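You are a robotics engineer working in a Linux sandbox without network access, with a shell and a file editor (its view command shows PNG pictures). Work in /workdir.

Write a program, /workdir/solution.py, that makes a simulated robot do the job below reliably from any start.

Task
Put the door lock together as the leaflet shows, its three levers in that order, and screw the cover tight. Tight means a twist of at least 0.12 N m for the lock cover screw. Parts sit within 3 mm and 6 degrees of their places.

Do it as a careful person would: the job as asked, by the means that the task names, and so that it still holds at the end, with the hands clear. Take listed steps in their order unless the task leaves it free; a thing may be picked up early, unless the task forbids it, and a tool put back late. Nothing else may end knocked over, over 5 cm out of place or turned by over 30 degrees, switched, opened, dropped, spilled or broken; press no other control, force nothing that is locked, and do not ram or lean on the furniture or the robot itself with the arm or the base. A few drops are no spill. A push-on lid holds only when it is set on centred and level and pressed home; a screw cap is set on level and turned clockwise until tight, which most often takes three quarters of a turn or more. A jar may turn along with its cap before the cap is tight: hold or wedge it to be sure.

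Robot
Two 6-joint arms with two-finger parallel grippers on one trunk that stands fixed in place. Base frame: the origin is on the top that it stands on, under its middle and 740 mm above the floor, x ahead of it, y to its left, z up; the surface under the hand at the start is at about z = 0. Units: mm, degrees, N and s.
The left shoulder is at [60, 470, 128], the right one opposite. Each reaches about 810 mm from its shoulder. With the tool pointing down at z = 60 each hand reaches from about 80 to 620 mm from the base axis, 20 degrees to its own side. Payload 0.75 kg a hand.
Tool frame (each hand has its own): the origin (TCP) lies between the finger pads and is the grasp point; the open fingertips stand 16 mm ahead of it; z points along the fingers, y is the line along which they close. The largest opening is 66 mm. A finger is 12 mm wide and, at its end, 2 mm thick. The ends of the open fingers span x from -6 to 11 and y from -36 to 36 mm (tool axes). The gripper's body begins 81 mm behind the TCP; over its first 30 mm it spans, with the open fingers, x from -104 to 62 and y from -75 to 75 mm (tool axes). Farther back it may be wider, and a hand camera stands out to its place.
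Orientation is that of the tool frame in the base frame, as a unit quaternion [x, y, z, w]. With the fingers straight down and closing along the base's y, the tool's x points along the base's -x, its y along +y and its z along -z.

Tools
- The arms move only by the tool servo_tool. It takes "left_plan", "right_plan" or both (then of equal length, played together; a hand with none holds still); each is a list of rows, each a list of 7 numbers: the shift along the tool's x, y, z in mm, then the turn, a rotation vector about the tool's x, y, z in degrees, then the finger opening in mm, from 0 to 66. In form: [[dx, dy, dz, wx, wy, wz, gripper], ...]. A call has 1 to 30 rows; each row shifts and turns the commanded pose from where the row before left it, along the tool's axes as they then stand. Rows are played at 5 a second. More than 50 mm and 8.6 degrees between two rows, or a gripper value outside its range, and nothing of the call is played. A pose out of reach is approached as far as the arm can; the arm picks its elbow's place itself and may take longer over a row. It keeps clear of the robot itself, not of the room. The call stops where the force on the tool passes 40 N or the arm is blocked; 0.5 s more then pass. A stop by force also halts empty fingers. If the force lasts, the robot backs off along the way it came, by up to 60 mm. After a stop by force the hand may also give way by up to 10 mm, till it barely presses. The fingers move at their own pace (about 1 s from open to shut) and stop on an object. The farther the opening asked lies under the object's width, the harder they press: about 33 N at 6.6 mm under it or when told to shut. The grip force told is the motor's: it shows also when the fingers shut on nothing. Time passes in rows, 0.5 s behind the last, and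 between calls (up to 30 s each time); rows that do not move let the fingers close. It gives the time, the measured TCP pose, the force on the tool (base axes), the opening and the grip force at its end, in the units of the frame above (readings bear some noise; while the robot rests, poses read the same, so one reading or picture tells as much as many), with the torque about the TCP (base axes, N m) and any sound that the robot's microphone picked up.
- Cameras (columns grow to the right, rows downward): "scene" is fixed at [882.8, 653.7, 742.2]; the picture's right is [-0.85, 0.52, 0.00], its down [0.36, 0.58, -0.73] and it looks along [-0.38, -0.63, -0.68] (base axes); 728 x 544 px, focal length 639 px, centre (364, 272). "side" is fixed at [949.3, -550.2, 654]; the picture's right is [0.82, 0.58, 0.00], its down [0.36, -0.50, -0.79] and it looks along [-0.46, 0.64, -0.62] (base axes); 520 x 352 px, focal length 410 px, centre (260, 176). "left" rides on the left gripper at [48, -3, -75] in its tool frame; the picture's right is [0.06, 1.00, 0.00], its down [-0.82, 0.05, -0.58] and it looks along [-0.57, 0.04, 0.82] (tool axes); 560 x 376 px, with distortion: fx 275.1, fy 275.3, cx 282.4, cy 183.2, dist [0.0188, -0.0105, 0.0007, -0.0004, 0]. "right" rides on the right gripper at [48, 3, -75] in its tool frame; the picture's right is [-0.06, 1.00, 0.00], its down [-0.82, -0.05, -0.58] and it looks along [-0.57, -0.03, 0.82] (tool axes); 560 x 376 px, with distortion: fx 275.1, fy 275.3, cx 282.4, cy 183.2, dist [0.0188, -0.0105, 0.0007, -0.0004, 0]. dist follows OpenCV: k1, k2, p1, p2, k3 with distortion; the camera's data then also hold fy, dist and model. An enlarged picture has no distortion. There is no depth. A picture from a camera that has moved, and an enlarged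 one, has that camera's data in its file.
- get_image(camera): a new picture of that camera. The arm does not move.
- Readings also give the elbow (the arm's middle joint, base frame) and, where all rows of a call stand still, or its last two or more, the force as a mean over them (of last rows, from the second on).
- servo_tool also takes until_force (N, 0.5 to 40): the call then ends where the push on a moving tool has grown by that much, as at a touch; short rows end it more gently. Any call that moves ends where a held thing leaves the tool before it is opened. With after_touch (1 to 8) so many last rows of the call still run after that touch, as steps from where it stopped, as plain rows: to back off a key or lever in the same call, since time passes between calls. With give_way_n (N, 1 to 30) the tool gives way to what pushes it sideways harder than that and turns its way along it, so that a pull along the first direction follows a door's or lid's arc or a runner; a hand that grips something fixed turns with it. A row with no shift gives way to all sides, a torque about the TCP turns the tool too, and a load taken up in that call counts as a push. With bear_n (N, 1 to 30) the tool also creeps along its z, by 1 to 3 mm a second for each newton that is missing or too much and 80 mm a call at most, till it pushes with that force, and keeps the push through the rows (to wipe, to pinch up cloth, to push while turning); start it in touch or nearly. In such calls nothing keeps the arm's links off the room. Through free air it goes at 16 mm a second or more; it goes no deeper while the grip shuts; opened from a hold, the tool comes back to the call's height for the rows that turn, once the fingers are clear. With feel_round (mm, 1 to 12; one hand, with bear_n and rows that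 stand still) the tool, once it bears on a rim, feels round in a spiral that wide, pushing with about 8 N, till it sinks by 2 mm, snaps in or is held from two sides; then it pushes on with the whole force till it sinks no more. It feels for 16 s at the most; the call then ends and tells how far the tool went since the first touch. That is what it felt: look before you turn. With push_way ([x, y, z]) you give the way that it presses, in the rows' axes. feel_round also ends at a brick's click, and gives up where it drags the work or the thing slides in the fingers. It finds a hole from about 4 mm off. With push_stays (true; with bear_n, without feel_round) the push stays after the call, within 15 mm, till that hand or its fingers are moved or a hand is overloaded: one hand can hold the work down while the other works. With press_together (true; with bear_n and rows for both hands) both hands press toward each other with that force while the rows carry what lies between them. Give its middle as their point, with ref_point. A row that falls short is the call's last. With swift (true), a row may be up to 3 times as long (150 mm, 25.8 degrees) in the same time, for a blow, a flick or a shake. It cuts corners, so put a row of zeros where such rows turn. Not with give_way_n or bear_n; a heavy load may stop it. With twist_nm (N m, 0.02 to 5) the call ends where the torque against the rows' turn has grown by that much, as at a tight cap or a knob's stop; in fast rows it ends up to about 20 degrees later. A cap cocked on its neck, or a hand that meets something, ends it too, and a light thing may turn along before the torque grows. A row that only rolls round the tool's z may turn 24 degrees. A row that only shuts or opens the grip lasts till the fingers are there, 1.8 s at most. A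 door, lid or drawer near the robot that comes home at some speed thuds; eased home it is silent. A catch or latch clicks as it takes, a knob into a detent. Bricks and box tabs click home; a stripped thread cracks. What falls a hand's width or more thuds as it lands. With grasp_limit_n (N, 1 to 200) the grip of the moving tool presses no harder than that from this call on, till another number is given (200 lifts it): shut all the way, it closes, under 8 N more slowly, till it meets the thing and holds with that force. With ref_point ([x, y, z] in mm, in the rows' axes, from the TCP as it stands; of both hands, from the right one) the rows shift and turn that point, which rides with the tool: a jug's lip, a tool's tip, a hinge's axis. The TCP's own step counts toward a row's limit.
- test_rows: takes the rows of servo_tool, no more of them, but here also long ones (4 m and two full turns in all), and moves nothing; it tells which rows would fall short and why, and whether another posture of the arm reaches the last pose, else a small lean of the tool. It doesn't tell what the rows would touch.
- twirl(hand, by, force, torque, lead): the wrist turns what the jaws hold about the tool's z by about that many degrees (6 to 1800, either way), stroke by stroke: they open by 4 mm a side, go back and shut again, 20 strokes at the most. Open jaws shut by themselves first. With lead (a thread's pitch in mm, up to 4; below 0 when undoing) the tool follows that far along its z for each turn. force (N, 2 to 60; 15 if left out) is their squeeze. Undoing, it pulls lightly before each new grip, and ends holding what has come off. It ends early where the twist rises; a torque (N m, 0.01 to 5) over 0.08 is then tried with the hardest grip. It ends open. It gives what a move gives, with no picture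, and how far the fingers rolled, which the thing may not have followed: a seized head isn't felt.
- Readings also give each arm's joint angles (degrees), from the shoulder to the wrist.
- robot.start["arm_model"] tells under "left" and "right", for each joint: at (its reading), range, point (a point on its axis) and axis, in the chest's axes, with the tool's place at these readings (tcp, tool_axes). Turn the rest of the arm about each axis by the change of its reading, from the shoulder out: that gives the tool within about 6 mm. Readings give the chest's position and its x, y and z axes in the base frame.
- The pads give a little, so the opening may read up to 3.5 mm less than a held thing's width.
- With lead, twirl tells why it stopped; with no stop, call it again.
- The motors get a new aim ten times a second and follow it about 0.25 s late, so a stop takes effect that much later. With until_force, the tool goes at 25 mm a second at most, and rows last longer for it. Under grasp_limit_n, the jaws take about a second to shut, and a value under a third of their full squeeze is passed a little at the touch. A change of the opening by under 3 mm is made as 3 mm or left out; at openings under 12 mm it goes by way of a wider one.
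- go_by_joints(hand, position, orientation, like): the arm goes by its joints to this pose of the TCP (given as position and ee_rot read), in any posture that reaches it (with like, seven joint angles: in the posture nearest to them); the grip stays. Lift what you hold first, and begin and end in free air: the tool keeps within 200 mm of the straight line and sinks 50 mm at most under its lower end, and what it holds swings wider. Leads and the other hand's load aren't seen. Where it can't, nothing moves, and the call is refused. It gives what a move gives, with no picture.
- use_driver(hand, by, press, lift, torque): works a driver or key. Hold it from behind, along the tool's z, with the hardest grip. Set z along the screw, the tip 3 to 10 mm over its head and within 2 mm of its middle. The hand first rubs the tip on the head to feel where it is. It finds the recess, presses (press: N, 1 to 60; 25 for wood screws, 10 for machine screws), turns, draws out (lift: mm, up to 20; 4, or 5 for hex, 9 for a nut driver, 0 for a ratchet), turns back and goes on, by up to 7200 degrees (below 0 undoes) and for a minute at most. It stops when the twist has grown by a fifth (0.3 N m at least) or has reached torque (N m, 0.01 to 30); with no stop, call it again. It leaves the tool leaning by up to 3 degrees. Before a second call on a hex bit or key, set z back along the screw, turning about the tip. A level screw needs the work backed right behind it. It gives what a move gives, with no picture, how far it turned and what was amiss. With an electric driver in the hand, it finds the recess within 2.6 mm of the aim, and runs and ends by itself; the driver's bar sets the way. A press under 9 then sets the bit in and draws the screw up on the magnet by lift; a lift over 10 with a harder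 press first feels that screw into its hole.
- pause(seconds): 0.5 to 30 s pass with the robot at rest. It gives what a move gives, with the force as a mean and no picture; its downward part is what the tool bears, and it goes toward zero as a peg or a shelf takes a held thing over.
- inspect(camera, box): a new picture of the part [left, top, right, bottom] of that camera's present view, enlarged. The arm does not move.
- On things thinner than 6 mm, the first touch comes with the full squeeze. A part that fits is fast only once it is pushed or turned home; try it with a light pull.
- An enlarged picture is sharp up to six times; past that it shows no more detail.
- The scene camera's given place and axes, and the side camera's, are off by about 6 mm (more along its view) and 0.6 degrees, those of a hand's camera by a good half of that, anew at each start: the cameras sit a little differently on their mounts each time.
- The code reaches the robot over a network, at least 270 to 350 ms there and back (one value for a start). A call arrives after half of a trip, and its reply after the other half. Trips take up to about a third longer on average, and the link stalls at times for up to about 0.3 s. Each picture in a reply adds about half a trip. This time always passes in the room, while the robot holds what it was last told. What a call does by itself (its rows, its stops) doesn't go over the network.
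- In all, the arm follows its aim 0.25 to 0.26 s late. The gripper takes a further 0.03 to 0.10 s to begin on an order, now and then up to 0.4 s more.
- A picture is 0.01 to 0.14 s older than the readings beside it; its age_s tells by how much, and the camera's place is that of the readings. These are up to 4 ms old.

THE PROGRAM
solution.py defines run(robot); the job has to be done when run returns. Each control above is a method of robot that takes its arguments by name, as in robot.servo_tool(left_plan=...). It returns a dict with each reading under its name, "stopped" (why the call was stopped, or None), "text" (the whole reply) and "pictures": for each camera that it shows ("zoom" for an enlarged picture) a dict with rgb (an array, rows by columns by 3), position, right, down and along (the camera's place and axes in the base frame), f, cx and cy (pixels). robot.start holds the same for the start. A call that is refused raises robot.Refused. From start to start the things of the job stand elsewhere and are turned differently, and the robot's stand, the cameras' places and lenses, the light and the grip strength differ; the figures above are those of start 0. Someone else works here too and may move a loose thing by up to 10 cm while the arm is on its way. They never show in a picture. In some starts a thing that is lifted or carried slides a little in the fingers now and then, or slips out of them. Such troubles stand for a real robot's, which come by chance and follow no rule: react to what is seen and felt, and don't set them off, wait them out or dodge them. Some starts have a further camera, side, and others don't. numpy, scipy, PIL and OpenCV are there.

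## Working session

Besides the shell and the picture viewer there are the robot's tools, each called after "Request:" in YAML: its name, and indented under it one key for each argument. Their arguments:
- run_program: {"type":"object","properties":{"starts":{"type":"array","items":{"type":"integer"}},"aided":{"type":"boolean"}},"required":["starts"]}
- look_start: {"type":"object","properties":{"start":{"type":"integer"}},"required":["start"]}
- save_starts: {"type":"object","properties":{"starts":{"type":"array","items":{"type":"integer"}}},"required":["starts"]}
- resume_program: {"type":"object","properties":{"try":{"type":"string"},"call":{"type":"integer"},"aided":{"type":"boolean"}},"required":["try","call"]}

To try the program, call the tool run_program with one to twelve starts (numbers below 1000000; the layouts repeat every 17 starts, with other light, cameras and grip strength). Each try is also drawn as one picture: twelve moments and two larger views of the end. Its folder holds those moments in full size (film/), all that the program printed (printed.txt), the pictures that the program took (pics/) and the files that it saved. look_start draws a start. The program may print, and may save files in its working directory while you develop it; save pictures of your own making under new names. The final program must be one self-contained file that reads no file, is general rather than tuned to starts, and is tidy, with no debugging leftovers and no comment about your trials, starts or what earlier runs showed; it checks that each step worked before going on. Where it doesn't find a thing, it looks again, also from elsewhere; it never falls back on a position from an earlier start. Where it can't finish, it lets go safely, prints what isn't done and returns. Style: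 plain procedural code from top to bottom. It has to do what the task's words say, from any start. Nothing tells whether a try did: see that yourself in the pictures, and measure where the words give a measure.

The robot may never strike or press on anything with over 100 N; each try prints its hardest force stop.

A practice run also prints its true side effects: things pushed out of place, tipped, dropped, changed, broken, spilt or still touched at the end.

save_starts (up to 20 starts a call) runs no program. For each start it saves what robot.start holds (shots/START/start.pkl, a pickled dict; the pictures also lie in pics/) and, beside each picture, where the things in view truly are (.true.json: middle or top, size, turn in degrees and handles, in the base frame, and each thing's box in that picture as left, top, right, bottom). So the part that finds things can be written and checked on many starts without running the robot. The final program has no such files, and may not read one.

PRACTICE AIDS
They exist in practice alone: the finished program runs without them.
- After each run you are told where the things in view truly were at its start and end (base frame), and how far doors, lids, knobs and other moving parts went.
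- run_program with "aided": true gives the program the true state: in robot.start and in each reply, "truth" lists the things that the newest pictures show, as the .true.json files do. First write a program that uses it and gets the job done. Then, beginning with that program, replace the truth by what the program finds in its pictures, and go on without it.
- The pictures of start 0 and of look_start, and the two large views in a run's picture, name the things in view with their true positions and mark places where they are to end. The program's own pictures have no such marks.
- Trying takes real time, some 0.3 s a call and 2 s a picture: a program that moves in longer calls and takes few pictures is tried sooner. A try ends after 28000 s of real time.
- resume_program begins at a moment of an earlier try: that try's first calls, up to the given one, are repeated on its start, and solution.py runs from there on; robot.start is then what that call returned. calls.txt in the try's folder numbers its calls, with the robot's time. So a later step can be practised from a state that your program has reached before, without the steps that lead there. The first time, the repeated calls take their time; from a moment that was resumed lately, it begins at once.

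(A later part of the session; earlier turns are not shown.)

```bash
cd /workdir && cat src/50_belief.py src/60_arm.py src/70_look.py
```

```text
# ---------------------------------------------------------------- the arms' geometry

HANDS = ("left", "right")
TIP = shift(3.5, 0, 16)
LIMITS = np.array([[-170, -100, 5, -170, -100, -172], [170, 66, 174, 170, 122, 172]])
UPPER, FORE, WRIST = (60, 0, 300), 300, 199.7

now = {}          # the robot, its last reading and the covariance of all that is believed
state = {}        # believed poses of things and cameras, and the arms' joint errors
slots = {}        # where each entry of state sits in the covariance
carrier = {}      # the hand or thing that a thing rides on; its pose is then in that frame
shoulder, joints, opening = {}, {}, {}
command, bias, doubt = {}, {}, {}    # per joint: its present aim, the middle of its dead band and that middle's variance


class Trouble(Exception):
    """A step did not go as it should."""


def links(hand, q):
    """Frames of the elbow, the wrist and the point between the fingertips."""
    elbow = shoulder[hand] @ rz(q[0]) @ ry(q[1]) @ shift(*UPPER) @ ry(q[2])
    wrist = elbow @ shift(0, 0, FORE) @ rz(q[3]) @ ry(q[4])
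    return elbow, wrist, wrist @ shift(0, 0, WRIST) @ rz(q[5]) @ TIP


def solve(hand, T):
    """The joint angles, elbow up, that put the fingertips at T, or at each pose of a stack; nan beyond reach."""
    T = inv(shoulder[hand]) @ T @ inv(TIP)
    x, y, z = np.moveaxis(T[..., :3, 3] - WRIST * T[..., :3, 2], -1, 0)
    upper, span, crook = norm(UPPER), np.sqrt(x * x + y * y + z * z), np.arctan2(UPPER[0], UPPER[2])
    span = np.where((span > 60) & (span < upper + FORE), span, np.nan)
    pitch = np.arctan2(np.hypot(x, y), z) - np.arccos((upper ** 2 + span ** 2 - FORE ** 2) / (2 * upper * span))
    bend, yaw = np.arccos((span ** 2 - upper ** 2 - FORE ** 2) / (2 * upper * FORE)), np.arctan2(y, x)
    c, s, u, v = np.cos(pitch + bend), np.sin(pitch + bend), np.cos(yaw), np.sin(yaw)
    M = np.moveaxis(np.array([[c * u, c * v, -s], [-v, u, 0 * u], [s * u, s * v, c]]), (0, 1), (-2, -1)) @ T[..., :3, :3]
    return np.degrees(np.stack([yaw, pitch - crook, bend + crook, np.arctan2(M[..., 1, 2], M[..., 0, 2]),
                                np.arccos(M[..., 2, 2].clip(-1, 1)), np.arctan2(M[..., 2, 1], -M[..., 2, 0])], -1))


def sag(q):
    """How far each joint's command lies from where gravity lets it rest."""
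    upper, fore = np.sin(np.radians(q[1] + 11)), np.sin(np.radians(q[1] + q[2]))
    tool = np.sin(np.radians(q[1] + q[2] + q[4] * np.cos(np.radians(q[3]))))
    return np.array([0, -1.45 * upper - 0.45 * fore - 0.4 * tool, -0.55 * fore - 0.4 * tool, 0, -0.4 * tool, 0])


def joint_errors(hand, q, s=state):
    steady, flex, passing = s[hand].reshape(3, 6)
    return steady + flex * sag(q) + passing


def tip(hand, s=state):
    return links(hand, joints[hand] + joint_errors(hand, joints[hand], s))[2]


def readings_for(hand, T):
    """What the joints have to read for the fingertips to be truly at T."""
    q = solve(hand, T)
    if np.isnan(q).any():
        raise Trouble("the %s hand cannot reach that far" % hand)
    return q - joint_errors(hand, q - joint_errors(hand, q))

# ---------------------------------------------------------------- one Kalman filter over arms, cameras and things


def place(name, s=state):
    """The pose of a hand, camera or thing in the base frame."""
    if name is None:
        return np.eye(4)
    return tip(name, s) if name in HANDS else place(carrier.get(name), s) @ s[name]


def chain(name):
    return [] if name is None else [name] + chain(carrier.get(name))


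def believe(name, value, spread, on=None):
    """Start afresh on one entry; spread is a list of standard deviations or a covariance."""
    spread = np.asarray(spread, float)
    if name not in slots:
        slots[name] = len(now["cov"]) + np.arange(len(spread))
        now["cov"] = np.pad(now["cov"], (0, len(spread)))
    now["cov"][slots[name]] = now["cov"][:, slots[name]] = 0
    state[name], carrier[name] = value, on
    loosen(name, spread)


def loosen(name, spread):
    spread = np.asarray(spread, float)
    now["cov"][np.ix_(slots[name], slots[name])] += spread if spread.ndim == 2 else np.diag(spread ** 2)


def forget(name):
    state.pop(name, None)
    carrier.pop(name, None)


def stepped(value, step):
    return nudged(value, step) if value.ndim == 2 else value + step


def slopes(function, names, s=state):
    """How the pose function(s) moves with every believed number."""
    H, base = np.zeros((6, len(now["cov"]))), function(s)
    for name in set(names):
        for column, step in zip(slots[name], 0.01 * np.eye(len(slots[name]))):
            H[:, column] = gap(base, function({**s, name: stepped(s[name], step)})) * 100
    return H


def spread_of(name, within=None):
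    """The covariance of a pose relative to another frame, in the base axes."""
    outer = place(within)
    H = slopes(lambda s: outer @ inv(place(within, s)) @ place(name, s), chain(name) + chain(within))
    return H @ now["cov"] @ H.T


def hand_over(name, to):
    """Let a thing ride on another frame from now on."""
    def relative(s):
        return inv(place(to, s)) @ place(name, s)
    H = slopes(relative, chain(name) + chain(to))
    rows = H @ now["cov"]
    now["cov"][slots[name]], now["cov"][:, slots[name]] = rows, rows.T
    now["cov"][np.ix_(slots[name], slots[name])] = rows @ H.T
    state[name], carrier[name] = relative(state), to


def learn(function, names, measured, info):
    """Take in that the pose function(state) was measured, with this information matrix."""
    cov, start = now["cov"], dict(state)
    change = np.zeros(len(cov))
    for _ in range(3):
        H = slopes(function, names)
        gain = cov @ H.T @ np.linalg.solve(np.eye(6) + info @ H @ cov @ H.T, info)
        last, change = change, gain @ (gap(function(state), measured) + H @ change)
        state.update({name: stepped(value, change[slots[name]]) for name, value in start.items()})
        if np.abs(change - last).max() < 1:
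            break
    cov = cov - gain @ H @ cov
    now["cov"] = (cov + cov.T) / 2
# ---------------------------------------------------------------- moving the arms

FRICTION = np.array([0.17, 0.75, 0.5, 0.16, 0.22, 0.32])
SCATTER = np.array([0.07, 0.15, 0.25, 0.17, 0.17, 0.25])
PASSING = np.array([0.1, 0.12, 0.12, 0.2, 0.2, 0.2])
MOUNTS = {"left": (47.9, -2.78, -75.1, -28.03, -26.46, 83.61), "right": (47.95, 2.76, -75.2, -26.84, -28.51, 90.22)}


def read_tip(reading, hand):
    return frame(Rotation.from_quat(reading[hand + "_ee_rot"]).as_matrix(), reading[hand + "_position"]) @ TIP


def take_reading(reading):
    now["reading"] = reading
    for hand in HANDS:
        q = solve(hand, read_tip(reading, hand))
        if np.isnan(q).any():
            q = np.delete(reading[hand + "_joint angles"], 2) * ((-1, 1, 1, -1, 1, -1) if hand == "left" else 1)
        kept = np.exp(-max(norm(q - joints.get(hand, q)) - 0.2, 0) / 60)
        passing = slots[hand][12:]
        now["cov"][passing] *= kept
        now["cov"][:, passing] *= kept
        now["cov"][passing, passing] += (1 - kept ** 2) * PASSING ** 2
        state[hand] = state[hand] * np.repeat([1, 1, kept], 6)
        joints[hand] = q
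    return reading


def wake(robot):
    for table in (now, state, slots, carrier, joints):
        table.clear()
    now.update(robot=robot, cov=np.zeros((0, 0)), mistaken={}, missed={}, cast={}, lenses={})
    chest = frame(Rotation.from_matrix(np.transpose(robot.start["chest axes"])).as_matrix(), robot.start["chest position"])
    for hand, side in zip(HANDS, (1, -1)):
        shoulder[hand] = shift(*chest[:3, 3].round()) @ rz(round(heading(chest[:3, 0]))) @ shift(60, 470 * side, 0)
        opening[hand], bias[hand] = 66, np.zeros(6)
        believe(hand, np.zeros(18), np.r_[1, 1, 1, 3, 3, 3, np.full(6, 0.6), PASSING])
    take_reading(robot.start)
    for hand in HANDS:
        lose_track(hand)
    for camera, picture in robot.start["pictures"].items():
        view = view_of(picture)
        pose, tone = view["pose"], view["tone"].reshape(-1, 3)
        now["lenses"][camera] = {key: view[key] for key in ("f", "centre", "size")}
        now["cast"][camera] = np.median(tone[(np.abs(tone[:, 2] - 0.03) < 0.13) & (tone[:, 0] > 4.6)], axis=0) * (0, 1, 1)
        if camera in HANDS:
            mount = inv(TIP) @ nudged(np.eye(4), np.array(MOUNTS[camera]))
            believe(camera + " camera", mount, (4, 3, 4, 0.35, 0.35, 0.35), on=camera)
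        else:
            sight = np.r_[12 * pose[:3, 2], 0, 0, 0]
            believe(camera + " camera", pose, np.outer(sight, sight) + inv(stiffness(6, 0.6)))


def row(A, B, width):
    step = inv(A @ inv(TIP)) @ B @ inv(TIP)
    return [*map(float, step[:3, 3]), *map(float, turn_of(step)), float(width)]


def between(A, B, mm, degrees):
    """Poses in even steps from A, which is left out, to B."""
    step = gap(A, B)
    n = int(max(1, np.ceil(norm(step[:3]) / mm), np.ceil(norm(step[3:]) / degrees)))
    return [nudged(A, step * k / n) for k in range(1, n + 1)]


def lose_track(hand):
    """After a call that chose its own way, the joints are taken to rest in the middle of their dead bands."""
    command[hand], doubt[hand] = joints[hand] + sag(joints[hand]) + bias[hand], np.ones(6)


def send(hand, aims, rest=1, **options):
    """Play the rows that take the joints' aims through these values."""
    poses = [links(hand, command[hand])[2]]
    for aim in aims:
        poses += between(poses[-1], links(hand, aim)[2], 44, 8.3)
    rows = [row(A, B, opening[hand]) for A, B in zip(poses, poses[1:] + poses[-1:] * rest)]
    for first in range(0, len(rows), 30):
        reading = take_reading(now["robot"].servo_tool(**{hand + "_plan": rows[first:first + 30]}, **options))
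        if reading["stopped"]:
            lose_track(hand)
            raise Trouble("the %s arm was stopped: %s" % (hand, reading["stopped"]))
    command[hand] = aims[-1] if len(aims) else command[hand]
    return reading


def lead_of(hand):
    """How far each joint's aim lies ahead of the joint, gravity apart."""
    return command[hand] - joints[hand] - sag(joints[hand]) - bias[hand]


def play(hand, path, width=None, rest=1, free=True, **options):
    """Lead the joint readings along the path, making up for sag and for the friction of joints that turn round."""
    opening[hand] = opening[hand] if width is None else width
    start = anchor = joints[hand]
    lead, aims = lead_of(hand).clip(-FRICTION, FRICTION), []
    for q in path:
        going = np.abs(q - anchor) > 0.03
        lead = np.where(going, np.sign(q - anchor) * FRICTION, lead)
        anchor = np.where(going, q, anchor)
        aims.append(q + sag(q) + bias[hand] + lead)
    reading = send(hand, aims, rest, **options)
    if free and aims:
        doubt[hand] = doubt[hand] + (0.3 * SCATTER) ** 2 + (0.01 * norm(anchor - start)) ** 2
        gain = np.where(anchor != start, doubt[hand] / (doubt[hand] + SCATTER ** 2), 0)
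        bias[hand], doubt[hand] = bias[hand] + gain * (lead_of(hand) - lead), doubt[hand] * (1 - gain)
    return reading


def glide(hand, T, mm=25, **options):
    """Go straight to T, this many mm a row."""
    return play(hand, [readings_for(hand, pose) for pose in between(tip(hand), T, mm, max(mm / 4, 3))], **options)


def joint_path(hand, start, end):
    for n in itertools.count(max(1, int(np.abs(end - start).max() / 8))):
        path = np.linspace(start, end, n + 1)
        poses = [links(hand, q)[2] for q in path]
        if all(near(A, B, 34, 7.6) for A, B in zip(poses, poses[1:])):
            return list(path[1:])


def settle(hand, T, across, height, degrees=1.0, tries=8, free=True):
    """The joints stick and slip: go for T again until the fingertips are there within these bounds."""
    for left in range(tries, -1, -1):
        miss = gap(tip(hand), T)
        ease = 1 if left > tries / 2 else 1.5
        if norm(miss[:2]) < across * ease and abs(miss[2]) < height * ease and norm(miss[3:]) < degrees * ease:
            return True
        if left:
            glide(hand, T, 10, free=free)
    return False


def relax(hand):
    """Stop pressing: aim each joint at where it is."""
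    send(hand, [joints[hand] + sag(joints[hand]) + bias[hand]])


def set_fingers(hand, width, rest=2, **options):
    reading = play(hand, [], width, rest, **options)
    return reading[hand + "_gripper_width"]
# ---------------------------------------------------------------- looking


def width_of(hand):
    return round(max(now["reading"][hand + "_gripper_width"], 0) * 2) / 2


def lens(camera):
    """The camera's whole view, as believed, without a picture."""
    return dict(now["lenses"][camera], pose=place(camera + " camera"))


def zoom(camera, points, margin=0.0):
    """An enlarged picture that holds these points and margin mm around them."""
    whole, points = lens(camera), np.reshape(points, (-1, 3))
    pixels = project(whole, points).clip(0, whole["size"])
    border = margin * whole["f"] / norm(points.mean(0) - whole["pose"][:3, 3])
    half = np.clip(((np.ptp(pixels, axis=0) + 2 * border) / whole["size"]).max(), 1 / 6, 1) * whole["size"] / 2
    middle = np.clip((pixels.min(0) + pixels.max(0)) / 2, half, whole["size"] - half)
    corners = [int(v) for v in np.r_[middle - half, middle + half].round()]
    view = view_of(now["robot"].inspect(camera=camera, box=corners)["pictures"]["zoom"])
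    view["camera"] = camera
    view["tone"] -= now["cast"][camera]
    return refresh(view)


def refresh(view):
    """Bring the view's pose, and the hands that may cover it, up to what is now believed."""
    view["pose"] = place(view["camera"] + " camera")
    view["blinds"] = [(gripper(width_of(hand)), inv(view["pose"]) @ tip(hand)) for hand in HANDS if hand != view["camera"]]
    if view["camera"] in HANDS:
        view["blinds"] = [(gripper_in_view(width_of(view["camera"])), inv(state[view["camera"] + " camera"]))]
    return view


@functools.cache
def gripper_in_view(width):
    return dict(gripper(width), **{key: gripper(width)[key][:4] for key in ("bodies", "solids", "balls")})


def corners_of(name, T=None):
    return apply(place(name) if T is None else T, MODELS[name]["corners"])


def radius_of(name):
    return norm(MODELS[name]["corners"], axis=1).max()


def things():
    return [name for name in MODELS if name in state]


def neighbours(name, T=None):
    """The other things close enough to hide some of this one, were it at T with all that rides on it."""
    T = place(name) if T is None else T
    poses = {other: T @ state[other] if carrier[other] == name else place(other)
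             for other in things() if other not in (name, "leaflet")}
    return [(MODELS[other], pose) for other, pose in poses.items()
            if norm(pose[:2, 3] - T[:2, 3]) < radius_of(name) + radius_of(other) + 30]


def accept(name, view, T, info):
    """Enter the pose at which a view shows a thing; one that is far from the belief has been moved."""
    camera, eye = view["camera"] + " camera", view["pose"]
    depth = np.r_[T[:3, 3] - eye[:3, 3], 0, 0, 0] * 0.005
    flaws = (np.outer(depth, depth) + inv(stiffness(0.06, 0.15))) * (400 if name == "leaflet" else 1)
    info, step = np.linalg.solve(np.eye(6) + info @ flaws, info), gap(place(name), T)
    surprise = step @ np.linalg.solve(np.eye(6) + info @ spread_of(name, camera), info @ step)
    if surprise > 30:
        loosen(name, adrift(name, norm(step[:3]) + 0.3, norm(step[3:]) + 0.3))
    learn(lambda s: eye @ inv(place(camera, s)) @ place(name, s), chain(name) + chain(camera), T, info)
    refresh(view)
    return surprise


def match(name, view, T, cov, others):
    """The best fit of a thing whose pose is known to this covariance: support, edge length, pose and information."""
    model, radius = MODELS[name], radius_of(name)
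    prior = inv(4 * cov + inv(stiffness(0.5, 0.5)))
    sight = unit(T[:3, 3] - view["pose"][:3, 3])
    across, turning = np.trace(cov[:3, :3]) - sight @ cov[:3, :3] @ sight, np.sqrt(np.trace(cov[3:, 3:]))
    doubt = 2.5 * np.hypot(np.sqrt(max(across, 0)), np.radians(turning) * radius / 2)
    grain = float(np.clip(radius / 50, 0.35, 1.5))
    starts = [(T, float(np.clip(doubt / 2, grain / 2, 2 * grain)))]
    starts += [(T, grain / 2)] if doubt > 3 * grain else []
    if doubt > 3 * grain:
        middle, stride = apply(T, model["points"].mean(0)), np.degrees(2.5 * grain / radius)
        count = int(min(2.5 * np.sqrt(cov[5, 5]), 24) / stride + 0.5)
        reach = min(doubt, 45)
        poses = [nudged(T, np.r_[0, 0, 0, 0, 0, k * stride]) for k in range(-count, count + 1)]
        flat = flatten(view, middle, 1.3 * radius + reach, grain)
        starts += [(pose, 2 * grain) for _, pose in sweep(flat, name, poses, reach, keep=3)]
    fits = [fit_thing(name, pose, view, prior, spread, others, T) for pose, spread in starts]
    return max(fits, key=lambda item: item[0] + 0.02 * (item is fits[0]))


def observe(name, view, least=0.5, astray=np.zeros(6)):
    """Bring a thing's pose up to date from a view, allowing for it to be astray. Tells whether the view shows it."""
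    cov = spread_of(name, view["camera"] + " camera") + np.diag(np.square(astray))
    share, length, T, info = match(name, view, place(name), cov, neighbours(name))
    if share < least or length < 120:
        return False
    accept(name, view, T, info)
    return True


def look_at(camera, name, least=0.5, astray=np.zeros(6)):
    margin = 4 + 2.5 * np.sqrt(np.trace(spread_of(name, camera + " camera")[:3, :3]) + astray[0] ** 2)
    return observe(name, zoom(camera, corners_of(name), min(margin, 50)), least, astray)


def adrift(name, mm, degrees):
    """How far a thing may be astray; furniture stays level."""
    return np.repeat([mm, degrees], 3) * ((1, 1, 0, 0, 0, 1) if name in FURNITURE else 1)


def calibrate_fingers(hand):
    """Find where the hand's camera sits relative to its fingertips."""
    camera = hand + " camera"
    for width in (66, 30):
        set_fingers(hand, width, 5)
        model = fingers(width_of(hand))
        view = zoom(hand, apply(tip(hand), [(0, y, -8) for y in (-width / 2, width / 2)]), 19)
        view.update(pose=state[camera], blinds=[])
        grid = itertools.product((-8, -4, 0, 4, 8), (-4, 0, 4), (-4, 4)) if width == 66 else [(0, 0, 0)]
        fits = [fit(model, shift(*start), view, stiffness(6, 0.5), 2 if width == 66 else 0.7, anchor=np.eye(4))
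                for start in grid]
        T, info = max(fits, key=lambda item: support(model, item[0], view, slack=2)[0])
        if support(model, T, view)[0] > 0.4:
            learn(lambda s: view["pose"] @ inv(s[camera]), [camera], T, info)
    set_fingers(hand, 66)
```

```bash
cd /workdir && cat src/80_grips.py src/82_pick.py src/84_seat.py src/88_drive.py src/90_run.py
```

```text
# ---------------------------------------------------------------- ways to hold a thing, and its seat in the case


def pinches(points, spins, width, depths, leans=range(-50, 51, 10), cost=0.0):
    """Rows of (pose of the fingertips on the thing, its width there, cost); a deep grip is better than a shallow one."""
    return [(shift(*point) @ spin @ ry(lean) @ rz(flip) @ DOWN @ shift(0, 0, depth), width, cost + (max(depths) - depth) / 6)
            for point, spin, lean, flip, depth in itertools.product(points, spins, leans, (0, 180), depths)]


def around(axis, step=15):
    return [axis(a) for a in range(0, 360, step)]


ROUND = range(-180, 180, 10)
GRIPS = {
    "latch": pinches(dots((-12, -4, 6), 0, 4.6), around(rx, 180), 8.1, (-0.5, 1, 2.5), ROUND)
    + pinches(dots((-12, -4, 6), 0, 4.6), [rx(90), rx(-90)], 9.3, (0.5, 2)),
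    "follower": pinches([(0, 0, 12)], around(rz), 16.1, (0, 2, 4))
    + pinches([(0, 0, 7.8)], [rz(90)], 32, (1.5, 3), ROUND, 1.0) + pinches([(0, 0, 3)], [rx(180)], 14.1, (1.5,), cost=0.5),
    "spring": pinches([(0, 0, 0)], around(rx, 10), 9.8, (1, 2.2)),
    "dead bolt": pinches(dots((-36, -33), 0, 9), [rx(0)], 21.8, (0, 1.5)) + pinches([(-52, 0, 7)], [rx(0)], 21.8, (0, 3), cost=0.8)
    + pinches([(-38, 0, 6.2)], around(rx, 180), 21.8, (0, 3), ROUND, 0.6) + pinches([(-38, 0, 6.2)], [rx(90), rx(-90)], 12.5, (0, 4)),
    **dict.fromkeys(LEVERS, pinches(dots((-10, -2), 0, 1.5), around(rx, 180), 20.2, (0, 1, 2.5), ROUND)
                    + pinches([(5, 0, 1.5)], [rx(90), rx(-90)], 3, (0, 3))),
    "cover": pinches([(2, 2, 9)], around(rz), 22.2, (0, 2, 4)),
    **dict.fromkeys(SCREWS, pinches([(0, 0, 11.8)], around(rz, 10), 9, (0.5, 1.5), range(0, 121, 8))
                    + pinches([(0, 0, 4.3)], around(rz, 10), 4.7, (1.3,), (64, 76, 88, 100, 125, 140, 155), 0.5)
                    + pinches([(0, 0, 7)], [T @ rx(-76) for T in around(rz, 10)], 15, (2.4,), (-15, 0, 15), 1.0)),
    "driver": [(T @ shift(TIP[0, 3], 0, 0), *rest) for T, *rest in pinches([(0, 0, 72)], around(rz, 180), 32.2, (8,), [0])]
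    + pinches([(0, 0, 72)], around(rz), 33.3, (4,), range(20, 91, 10), 1.0),
    "case": pinches(dots((-58, -30, 0, 30, 58), (-45.5, 45.5), 40), [rz(0)], 3, (4, 7), range(-40, 41, 10))
    + pinches(dots(71.5, (-30, 0, 30), 40), [rz(90)], 3, (4, 7), range(-40, 41, 10))}
GRIPS = {name: tuple(map(np.array, zip(*rows))) for name, rows in GRIPS.items()}

FROM_BEHIND = np.where(np.arange(len(GRIPS["driver"][0])) < 4, 0, np.inf)

PARTS = ["latch", "follower", "spring", "dead bolt", *LEVERS, "cover", *SCREWS]
SEATS = {"latch": shift(-32, 27, FLOOR + 0.7), "follower": shift(2, 2, FLOOR) @ rz(46), "spring": shift(37.2, 27.1, FLOOR + 4.9),
         "dead bolt": shift(-26, -26, FLOOR), **{name: shift(-5, -26, FLOOR + 3 + 3 * k) for k, name in enumerate(LEVERS)},
         "cover": shift(0, 0, WALL + 0.2), **{name: shift(x, y, 42.8) for name, (x, y) in zip(SCREWS, SCREW_HOLES)},
         "driver": shift(60, 75, 9.5) @ rz(90)}
BASES = {**dict.fromkeys(PARTS, "case"), "driver": "tool board"}
ALIKE = {"follower": around(rz, 180), "spring": [a @ b for a in around(rz, 180) for b in around(rx, 10)],
         **dict.fromkeys(SCREWS + ["driver"], around(rz, 10))}
# How high above its seat a part may be let go, and by how much it may be rolled on its way in.
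DROPS = {"spring": (2.5, 3.5, 4.5), "dead bolt": (0, 1.5, 3, 4.5), **dict(zip(LEVERS, ((5, 6.5, 8), (2, 3.5, 5), (0, 1, 2.5))))}
ROLLS = {"latch": (0, -4, 4), "dead bolt": (0, -4, 4), **dict.fromkeys(LEVERS, (0, -5, 5))}


def slant(T):
    """The cost of a hand that leans, above all sideways or with its camera low."""
    lean, side = np.degrees(np.arccos((-T[..., 2, 2]).clip(-1, 1))), np.degrees(np.arcsin(np.abs(T[..., 2, 1]).clip(0, 1)))
    return np.where(lean < 58, (lean / 40) ** 3 + np.minimum((side / 7) ** 2, side / 12) + T[..., 2, 0].clip(None, 0) ** 2, np.inf)


def body_room(T):
    """The gap between the corners of the gripper's body and the bench or the leaflet."""
    points = np.vstack([BODY, fence(83, 75, -97) - (25, 0, 0)]) @ np.swapaxes(T[..., :3, :3], -1, -2) + T[..., None, :3, 3]
    if "leaflet" not in state:
        return points[..., 2].min(-1)
    return np.minimum(points[..., 2], -depth_in(MODELS["leaflet"]["solids"], apply(inv(place("leaflet")), points))).min(-1)


def effort(hand, T):
    """The cost of holding the hand at T, or at each pose of a stack."""
    hard = strain(hand, T)
    return np.where((hard < 0.85) & (body_room(T) > 12), 4 * hard ** 2, np.inf) + slant(T)


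def seatings(name):
    """The poses, in its base's frame, in which a thing may be brought to its seat."""
    return np.array([SEATS[name] @ rx(roll) @ alike for roll in ROLLS.get(name, [0]) for alike in ALIKE.get(name, [np.eye(4)])])


def around_seat(name):
    """A thing's base with the parts that go in before it, in the base's frame."""
    before = PARTS[:PARTS.index(name)] if name in PARTS else []
    return [(MODELS[other], SEATS.get(other, np.eye(4)), radius_of(other)) for other in [BASES[name]] + before]


def drop_for(name, seating, grip, width):
    """How high above its seat a part in this grip is best let go, and the cost of the fingers' want of room there."""
    scene, choices = around_seat(name), []
    for drop in DROPS.get(name, [0]):
        free = room(gripper(round(width + 1.5)), shift(0, 0, drop) @ seating @ grip, scene, 2.5)
        choices.append((tightness(free) + drop / 8, drop))
        if free >= 2.5:
            break
    return min(choices)


def tightness(free):
    return np.inf if free < 0.1 else (2.5 - min(free, 2.5)) ** 2 / 4


@functools.cache
def seatable(name):
    """Rows of (grip, pose of the fingertips in the base's frame, cost) that bring a thing to its seat."""
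    poses, widths, _ = GRIPS[name]
    known, out = {}, []
    for seating in seatings(name):
        tips = seating @ poses
        for k in np.flatnonzero((tips[:, 2, 2] < -0.55) & (np.abs(tips[:, 2, 1]) < 0.088)):
            key = tuple(tips[k].round(1).flat)
            if key not in known:
                cost, drop = drop_for(name, seating, poses[k], widths[k]) if fits_between(name, k) else (np.inf, 0)
                known[key] = shift(0, 0, drop) @ tips[k], cost
            if known[key][1] < np.inf:
                out.append((k, *known[key]))
    return tuple(map(np.array, zip(*out)))


@functools.cache
def fits_between(name, k):
    """Whether the fingers touch the thing only where they are meant to."""
    poses, widths, _ = GRIPS[name]
    return name == "spring" or apart(fingers(widths[k] + 1), poses[k], MODELS[name], np.eye(4), 1) > 0
# ---------------------------------------------------------------- picking up and putting down


def backed(T, mm):
    """T moved up by mm, square to the line along which the fingers close."""
    return shift(*unit(UP - T[2, 1] * T[:3, 1]) * mm) @ T


def grip_room(name, T, k, scene):
    """The cost of the fingers' want of room in taking grip k on a thing at T, and the opening to come with."""
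    pose, width, choices = T @ GRIPS[name][0][k], GRIPS[name][1][k], []
    free = room(gripper(round(width)), pose, scene, 2.5) if fits_between(name, k) else 0
    for spare, cost in ((15, 0), (9, 0.4), (5, 1.5)) if free > 0.1 else ():
        model, least = gripper(round(width + spare)), free
        for mm in (0, 6, 15, 35):
            least = room(model, backed(pose, mm), scene + [(MODELS[name], T, radius_of(name))], least)
        choices.append((tightness(least) + cost, round(width + spare)))
        if least >= free - 0.2:
            break
    return min(choices, default=(np.inf, 66))


def best_grip(hand, name, T, later):
    """The cost, number and opening of the best grip on a thing at T; later is what each grip costs afterwards."""
    poses, _, extra = GRIPS[name]
    costs, scene, best = extra + later + effort(hand, T @ poses), surroundings(name), (np.inf, 0, 66)
    for k in np.argsort(costs):
        if costs[k] >= best[0]:
            break
        cost, width = grip_room(name, T, k, scene)
        if costs[k] + cost < best[0] and arm_room(hand, readings_for(hand, T @ poses[k])) > 0:
            best = costs[k] + cost, k, width
    return best


def seat_costs(hand, name):
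    """What it costs to bring a part to its seat, for each grip."""
    k, tips, costs = seatable(name)
    out = np.full(len(GRIPS[name][0]), np.inf)
    np.minimum.at(out, k, costs + effort(hand, place(BASES[name]) @ tips))
    return out


def insist(camera, name, least, astray=np.zeros(6)):
    if not look_at(camera, name, least, astray):
        now["missed"][name] = place(name)[:3, 3]
        raise Trouble("the %s is not where it was" % name)


def reach_for(hand, name, k, width):
    """Bring the open fingers to grip k, looking at the thing on the way down."""
    def pose():
        return place(name) @ GRIPS[name][0][k]
    planned = pose()
    travel(hand, backed(planned, 45), 66)
    insist(hand, name, 0.5, adrift(name, 3, 4))
    if not near(planned, pose(), 30, 12):
        raise Trouble("the %s lies otherwise than it seemed" % name)
    glide(hand, backed(pose(), 16), 15, width=width)
    settle(hand, backed(pose(), 14), 2.5, 4, 2)
    insist(hand, name, 0.42, adrift(name, 1.5, 2))
    glide(hand, backed(pose(), 2), 6)
    settle(hand, pose(), 1.2, 0.7, 1.2, 12)


def grasp(hand, name, k):
    """Shut the fingers on the thing."""
    width = set_fingers(hand, 0, 3)
    if not -4.5 < width - GRIPS[name][1][k] < 2.5:
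        loosen(name, adrift(name, 3, 8))
        raise Trouble("the fingers did not get hold of the %s" % name)


def pick(hand, name, k, width):
    reach_for(hand, name, k, width)
    grasp(hand, name, k)
    axis = place(name)[:3, 2]
    way = 55 * axis if name == "driver" and axis[2] > 0.9 else 35 * UP
    hand_over(name, hand)
    loosen(name, (0.8, 1.2, 0.8, 2, 2, 3))
    glide(hand, shift(*way) @ tip(hand), 8, free=False)
    check_load(hand, name)


def check_load(hand, name):
    """See how the thing now lies in the fingers."""
    loosen(name, (0.3, 0.1, 0.3, 0.3, 1, 0.3))
    if width_of(hand) < 0.5 or not any(look_at(hand, name, 0.38, adrift(name, *astray)) for astray in ((2, 4), (6, 14))):
        raise Trouble("the %s is not in the fingers as it should be" % name)


def let_go(hand, width, onto=None):
    """Open the fingers without a jerk and draw them up."""
    relax(hand)
    load = load_of(hand)
    if load:
        hand_over(load, onto)
        loosen(load, (0.8, 0.8, 1.5, 2, 2, 2))
    set_fingers(hand, min(width, 66), 3)
    start = tip(hand)
    play(hand, [readings_for(hand, backed(start, mm)) for mm in (4, 8, 13, 20, 30, 42)], free=False)
# ---------------------------------------------------------------- bringing a thing to its seat

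# The height above its seat at which a thing first meets its base, and how far off its seat it may be left.
ENTRIES = {"latch": 15, "follower": 4.6, "spring": 12.3, "dead bolt": 22, **dict(zip(LEVERS, (19, 16, 13))), "cover": 6.2,
           **dict.fromkeys(SCREWS, 3.4), "driver": 36}
SLACK = {"latch": (1.8, 3), "follower": (1.5, 4), "spring": (2.4, 5), "dead bolt": (1.6, 3), **dict.fromkeys(LEVERS, (1.6, 3.5)),
         "cover": (1.3, 1.2), **dict.fromkeys(SCREWS, (1.6, 14)), "driver": (8, 14)}


def seat_plan(hand, name, options):
    """The cost, pose and drop of the best of these ways to seat a thing as it lies in the fingers."""
    grip = inv(state[name])
    costs, choices = effort(hand, place(BASES[name]) @ options @ grip), []
    for i in np.argsort(costs)[:4]:
        cost, drop = drop_for(name, options[i], grip, width_of(hand) + 1)
        choices.append((costs[i] + cost, options[i], drop))
    return min(choices, key=lambda item: item[0])


def look_at_seat(hand, name):
    """See the held thing and the base under it in the same light."""
    base = BASES[name]
    check_load(hand, name)
    loosen(base, adrift(base, 0.2, 0.1))
    seat = corners_of(name, place(base) @ SEATS[name])
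    view = zoom(hand, np.vstack([seat, corners_of("case")[8:16]]), 10) if base == "case" else zoom(hand, seat, 40)
    seen = [observe(other, view, 0.42, adrift(other, 1, 1)) for other in [base] + ["cover"] * (name in SCREWS)]
    if not any(seen):
        now["missed"][base] = place(base)[:3, 3]
        raise Trouble("the %s is not where it was" % base)
    if name in SCREWS:
        look_from_afar(name, "cover")


def look_from_afar(*names):
    """See these things together with each fixed camera."""
    for camera in fixed_cameras():
        view = zoom(camera, np.vstack([corners_of(name) for name in names]), 8)
        for name in names[::-1]:
            observe(name, view, 0.55)


def sink(hand, goal, drop):
    """Lower the thing in short steps, bearing lightly and steering where it catches."""
    push, caught = np.zeros(3), 0
    while caught < 7:
        left = tip(hand)[2, 3] - goal(drop)[2, 3]
        if left < 0.7:
            break
        play(hand, [readings_for(hand, shift(*push) @ goal(drop + max(left - 3.5, -0.3)))], free=False)
        miss = gap(tip(hand), goal(drop))
        if left + miss[2] > 0.8:
            push, caught = push / 2, 0
        else:
            push, caught = (push + np.r_[0.7 * miss[:2], -1.2]).clip(-4, 4), caught + 1


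def insert(hand, name, seating, drop):
    def goal(height):
        return place(BASES[name]) @ shift(0, 0, height) @ seating @ inv(state[name])
    travel(hand, goal(ENTRIES[name] + 16))
    look_at_seat(hand, name)
    for _ in range(5):
        glide(hand, goal(ENTRIES[name] + 5), 6, free=False)
        look_at_seat(hand, name)
        settle(hand, goal(ENTRIES[name] + 2.5), 0.7, 1.5, 0.6, 10)
        sink(hand, goal, drop)
        look_at_seat(hand, name)
        if gap(goal(drop), tip(hand))[2] < 1.5:
            break
    else:
        raise Trouble("the %s does not go down into its seat" % name)
    if name in ("latch", "spring", "dead bolt"):
        settle(hand, goal(drop + 0.3), 0.8, 1.5, 2, 6, free=False)
    let_go(hand, width_of(hand) + 5, BASES[name])


def seat_error(name):
    """How far a thing is from its seat, in mm and degrees; round things may be spun."""
    T, seat = inv(place(BASES[name])) @ place(name), SEATS[name]
    if name in SCREWS + ["driver"]:
        return norm((T - seat)[:3, 3].clip((-np.inf, -np.inf, 0))), angle(T[:3, 2], UP)
    if name == "spring":
        return norm((T - seat)[:3, 3]), 90 - abs(90 - angle(T[:3, 0], seat[:3, 0]))
    return norm((T - seat)[:3, 3]), min(norm(gap(T, seat @ alike)[3:]) for alike in ALIKE.get(name, [np.eye(4)]))


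def seated(name):
    return name in state and all(np.less(seat_error(name), SLACK[name]))


def review(hand, name):
    """Look, with open fingers, at how a thing has come to rest on its base."""
    set_fingers(hand, 66, 4)
    look_at(hand, BASES[name], 0.42, adrift(BASES[name], 1, 1))
    insist(hand, name, 0.42, adrift(name, 2, 5))
    if not seated(name) or name in SCREWS:
        look_from_afar(name, BASES[name])
# ---------------------------------------------------------------- the screwdriver


def over_screw(hand, screw, height):
    """The hand upright, with the driver's tip this high over the screw's head."""
    head = apply(place(screw), (0, 0, 14)) + height * UP
    return facing_pose(hand, head, 0, 0) @ shift(*-state["driver"][:3, 3])


def aim_driver(hand, screw):
    travel(hand, over_screw(hand, screw, 25))
    for height in (14, 5):
        check_load(hand, "driver")
        look_at(hand, "cover", 0.42, adrift("cover", 1, 1))
        look_at(hand, screw, 0.5, adrift(screw, 1.5, 3))
        look_from_afar("driver", screw, "cover")
        settle(hand, over_screw(hand, screw, height), 0.7, 1.2, 0.8, 10)


def tighten(hand, screw):
    aim_driver(hand, screw)
    reading = take_reading(now["robot"].use_driver(hand=hand, by=7200, press=10, lift=4, torque=0.2))
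    lose_track(hand)
    return reading
# ---------------------------------------------------------------- the job


def hand_for(name):
    if name not in state:
        return "left" if name in ("cover", "driver", *SCREWS) else "right"
    return nearer_hand((2 * place(name) + place("case"))[:3, 3] / 3)


def bring_in(hand, name):
    """Pick a thing up and seat it; where no grip serves for both, put it down so that it lies better."""
    spot, plans = free_spot(hand, name), [seat_costs(hand, name)]
    cost, k, width = best_grip(hand, name, place(name), plans[0])
    while cost > len(plans) * TOLL + 1.5 and len(plans) < 4:
        plans.append(detour_costs(hand, name, spot, plans[-1]))
        cost, k, width = best_grip(hand, name, place(name), plans[-1])
    if cost == np.inf:
        now["missed"][name] = place(name)[:3, 3]
        raise Trouble("the %s hand finds no grip on the %s" % (hand, name))
    pick(hand, name, k, width)
    cost, seating, drop = seat_plan(hand, name, seatings(name))
    detour, T = put_plan(hand, name, spot, plans[-2:][0]) if cost > TOLL else (np.inf, None)
    if detour < cost:
        put_down(hand, name, T)
    elif cost == np.inf:
        raise Trouble("the %s cannot be seated as it lies in the fingers" % name)
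    else:
        insert(hand, name, seating, drop)
        review(hand, name)


def fit_part(name):
    locate("case")
    locate(name)
    if not seated(name):
        hand = hand_for(name)
        bring_case(hand, [other for other in PARTS[PARTS.index(name):] if hand_for(other) == hand])
        make_way_for(hand)
        bring_in(hand, name)
    return name not in now["missed"] and seated(name)


def recover():
    """After a trouble, set down what a hand still holds and bring both hands clear."""
    for hand in HANDS:
        load = load_of(hand)
        if load and width_of(hand) < 0.5:
            now["missed"][load] = place(load)[:3, 3]
            forget(load)
        elif load:
            glide(hand, shift(0, 0, max(75 - corners_of(load)[:, 2].min(), 0)) @ tip(hand), 8, free=False)
            set_aside(hand, load)
        if not load_of(hand) and tip(hand)[2, 3] < 90:
            let_go(hand, max(width_of(hand) + 6, opening[hand]))


def set_aside(hand, name):
    """Put the held thing down on a free spot, in any way that the hand can."""
    spot = free_spot(hand, name)
    T = put_plan(hand, name, spot, np.zeros(len(GRIPS[name][0])))[1]
    if T is None:
        T = spot @ on_bench(name, frame(place(name)[:3, :3]))
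        T = shift(0, 0, max(2 - apply(T @ inv(state[name]), gripper(width_of(hand))["corners"])[:, 2].min(), 0)) @ T
    put_down(hand, name, T)


def persist(step, name, tries=8):
    """Repeat a step until it tells that its work is done."""
    reason = "it did not come right"
    for _ in range(tries):
        try:
            recover()
            if step(name):
                return
        except (Trouble, now["robot"].Refused) as trouble:
            reason = trouble
    raise Trouble("%s: %s" % (name, reason))
```

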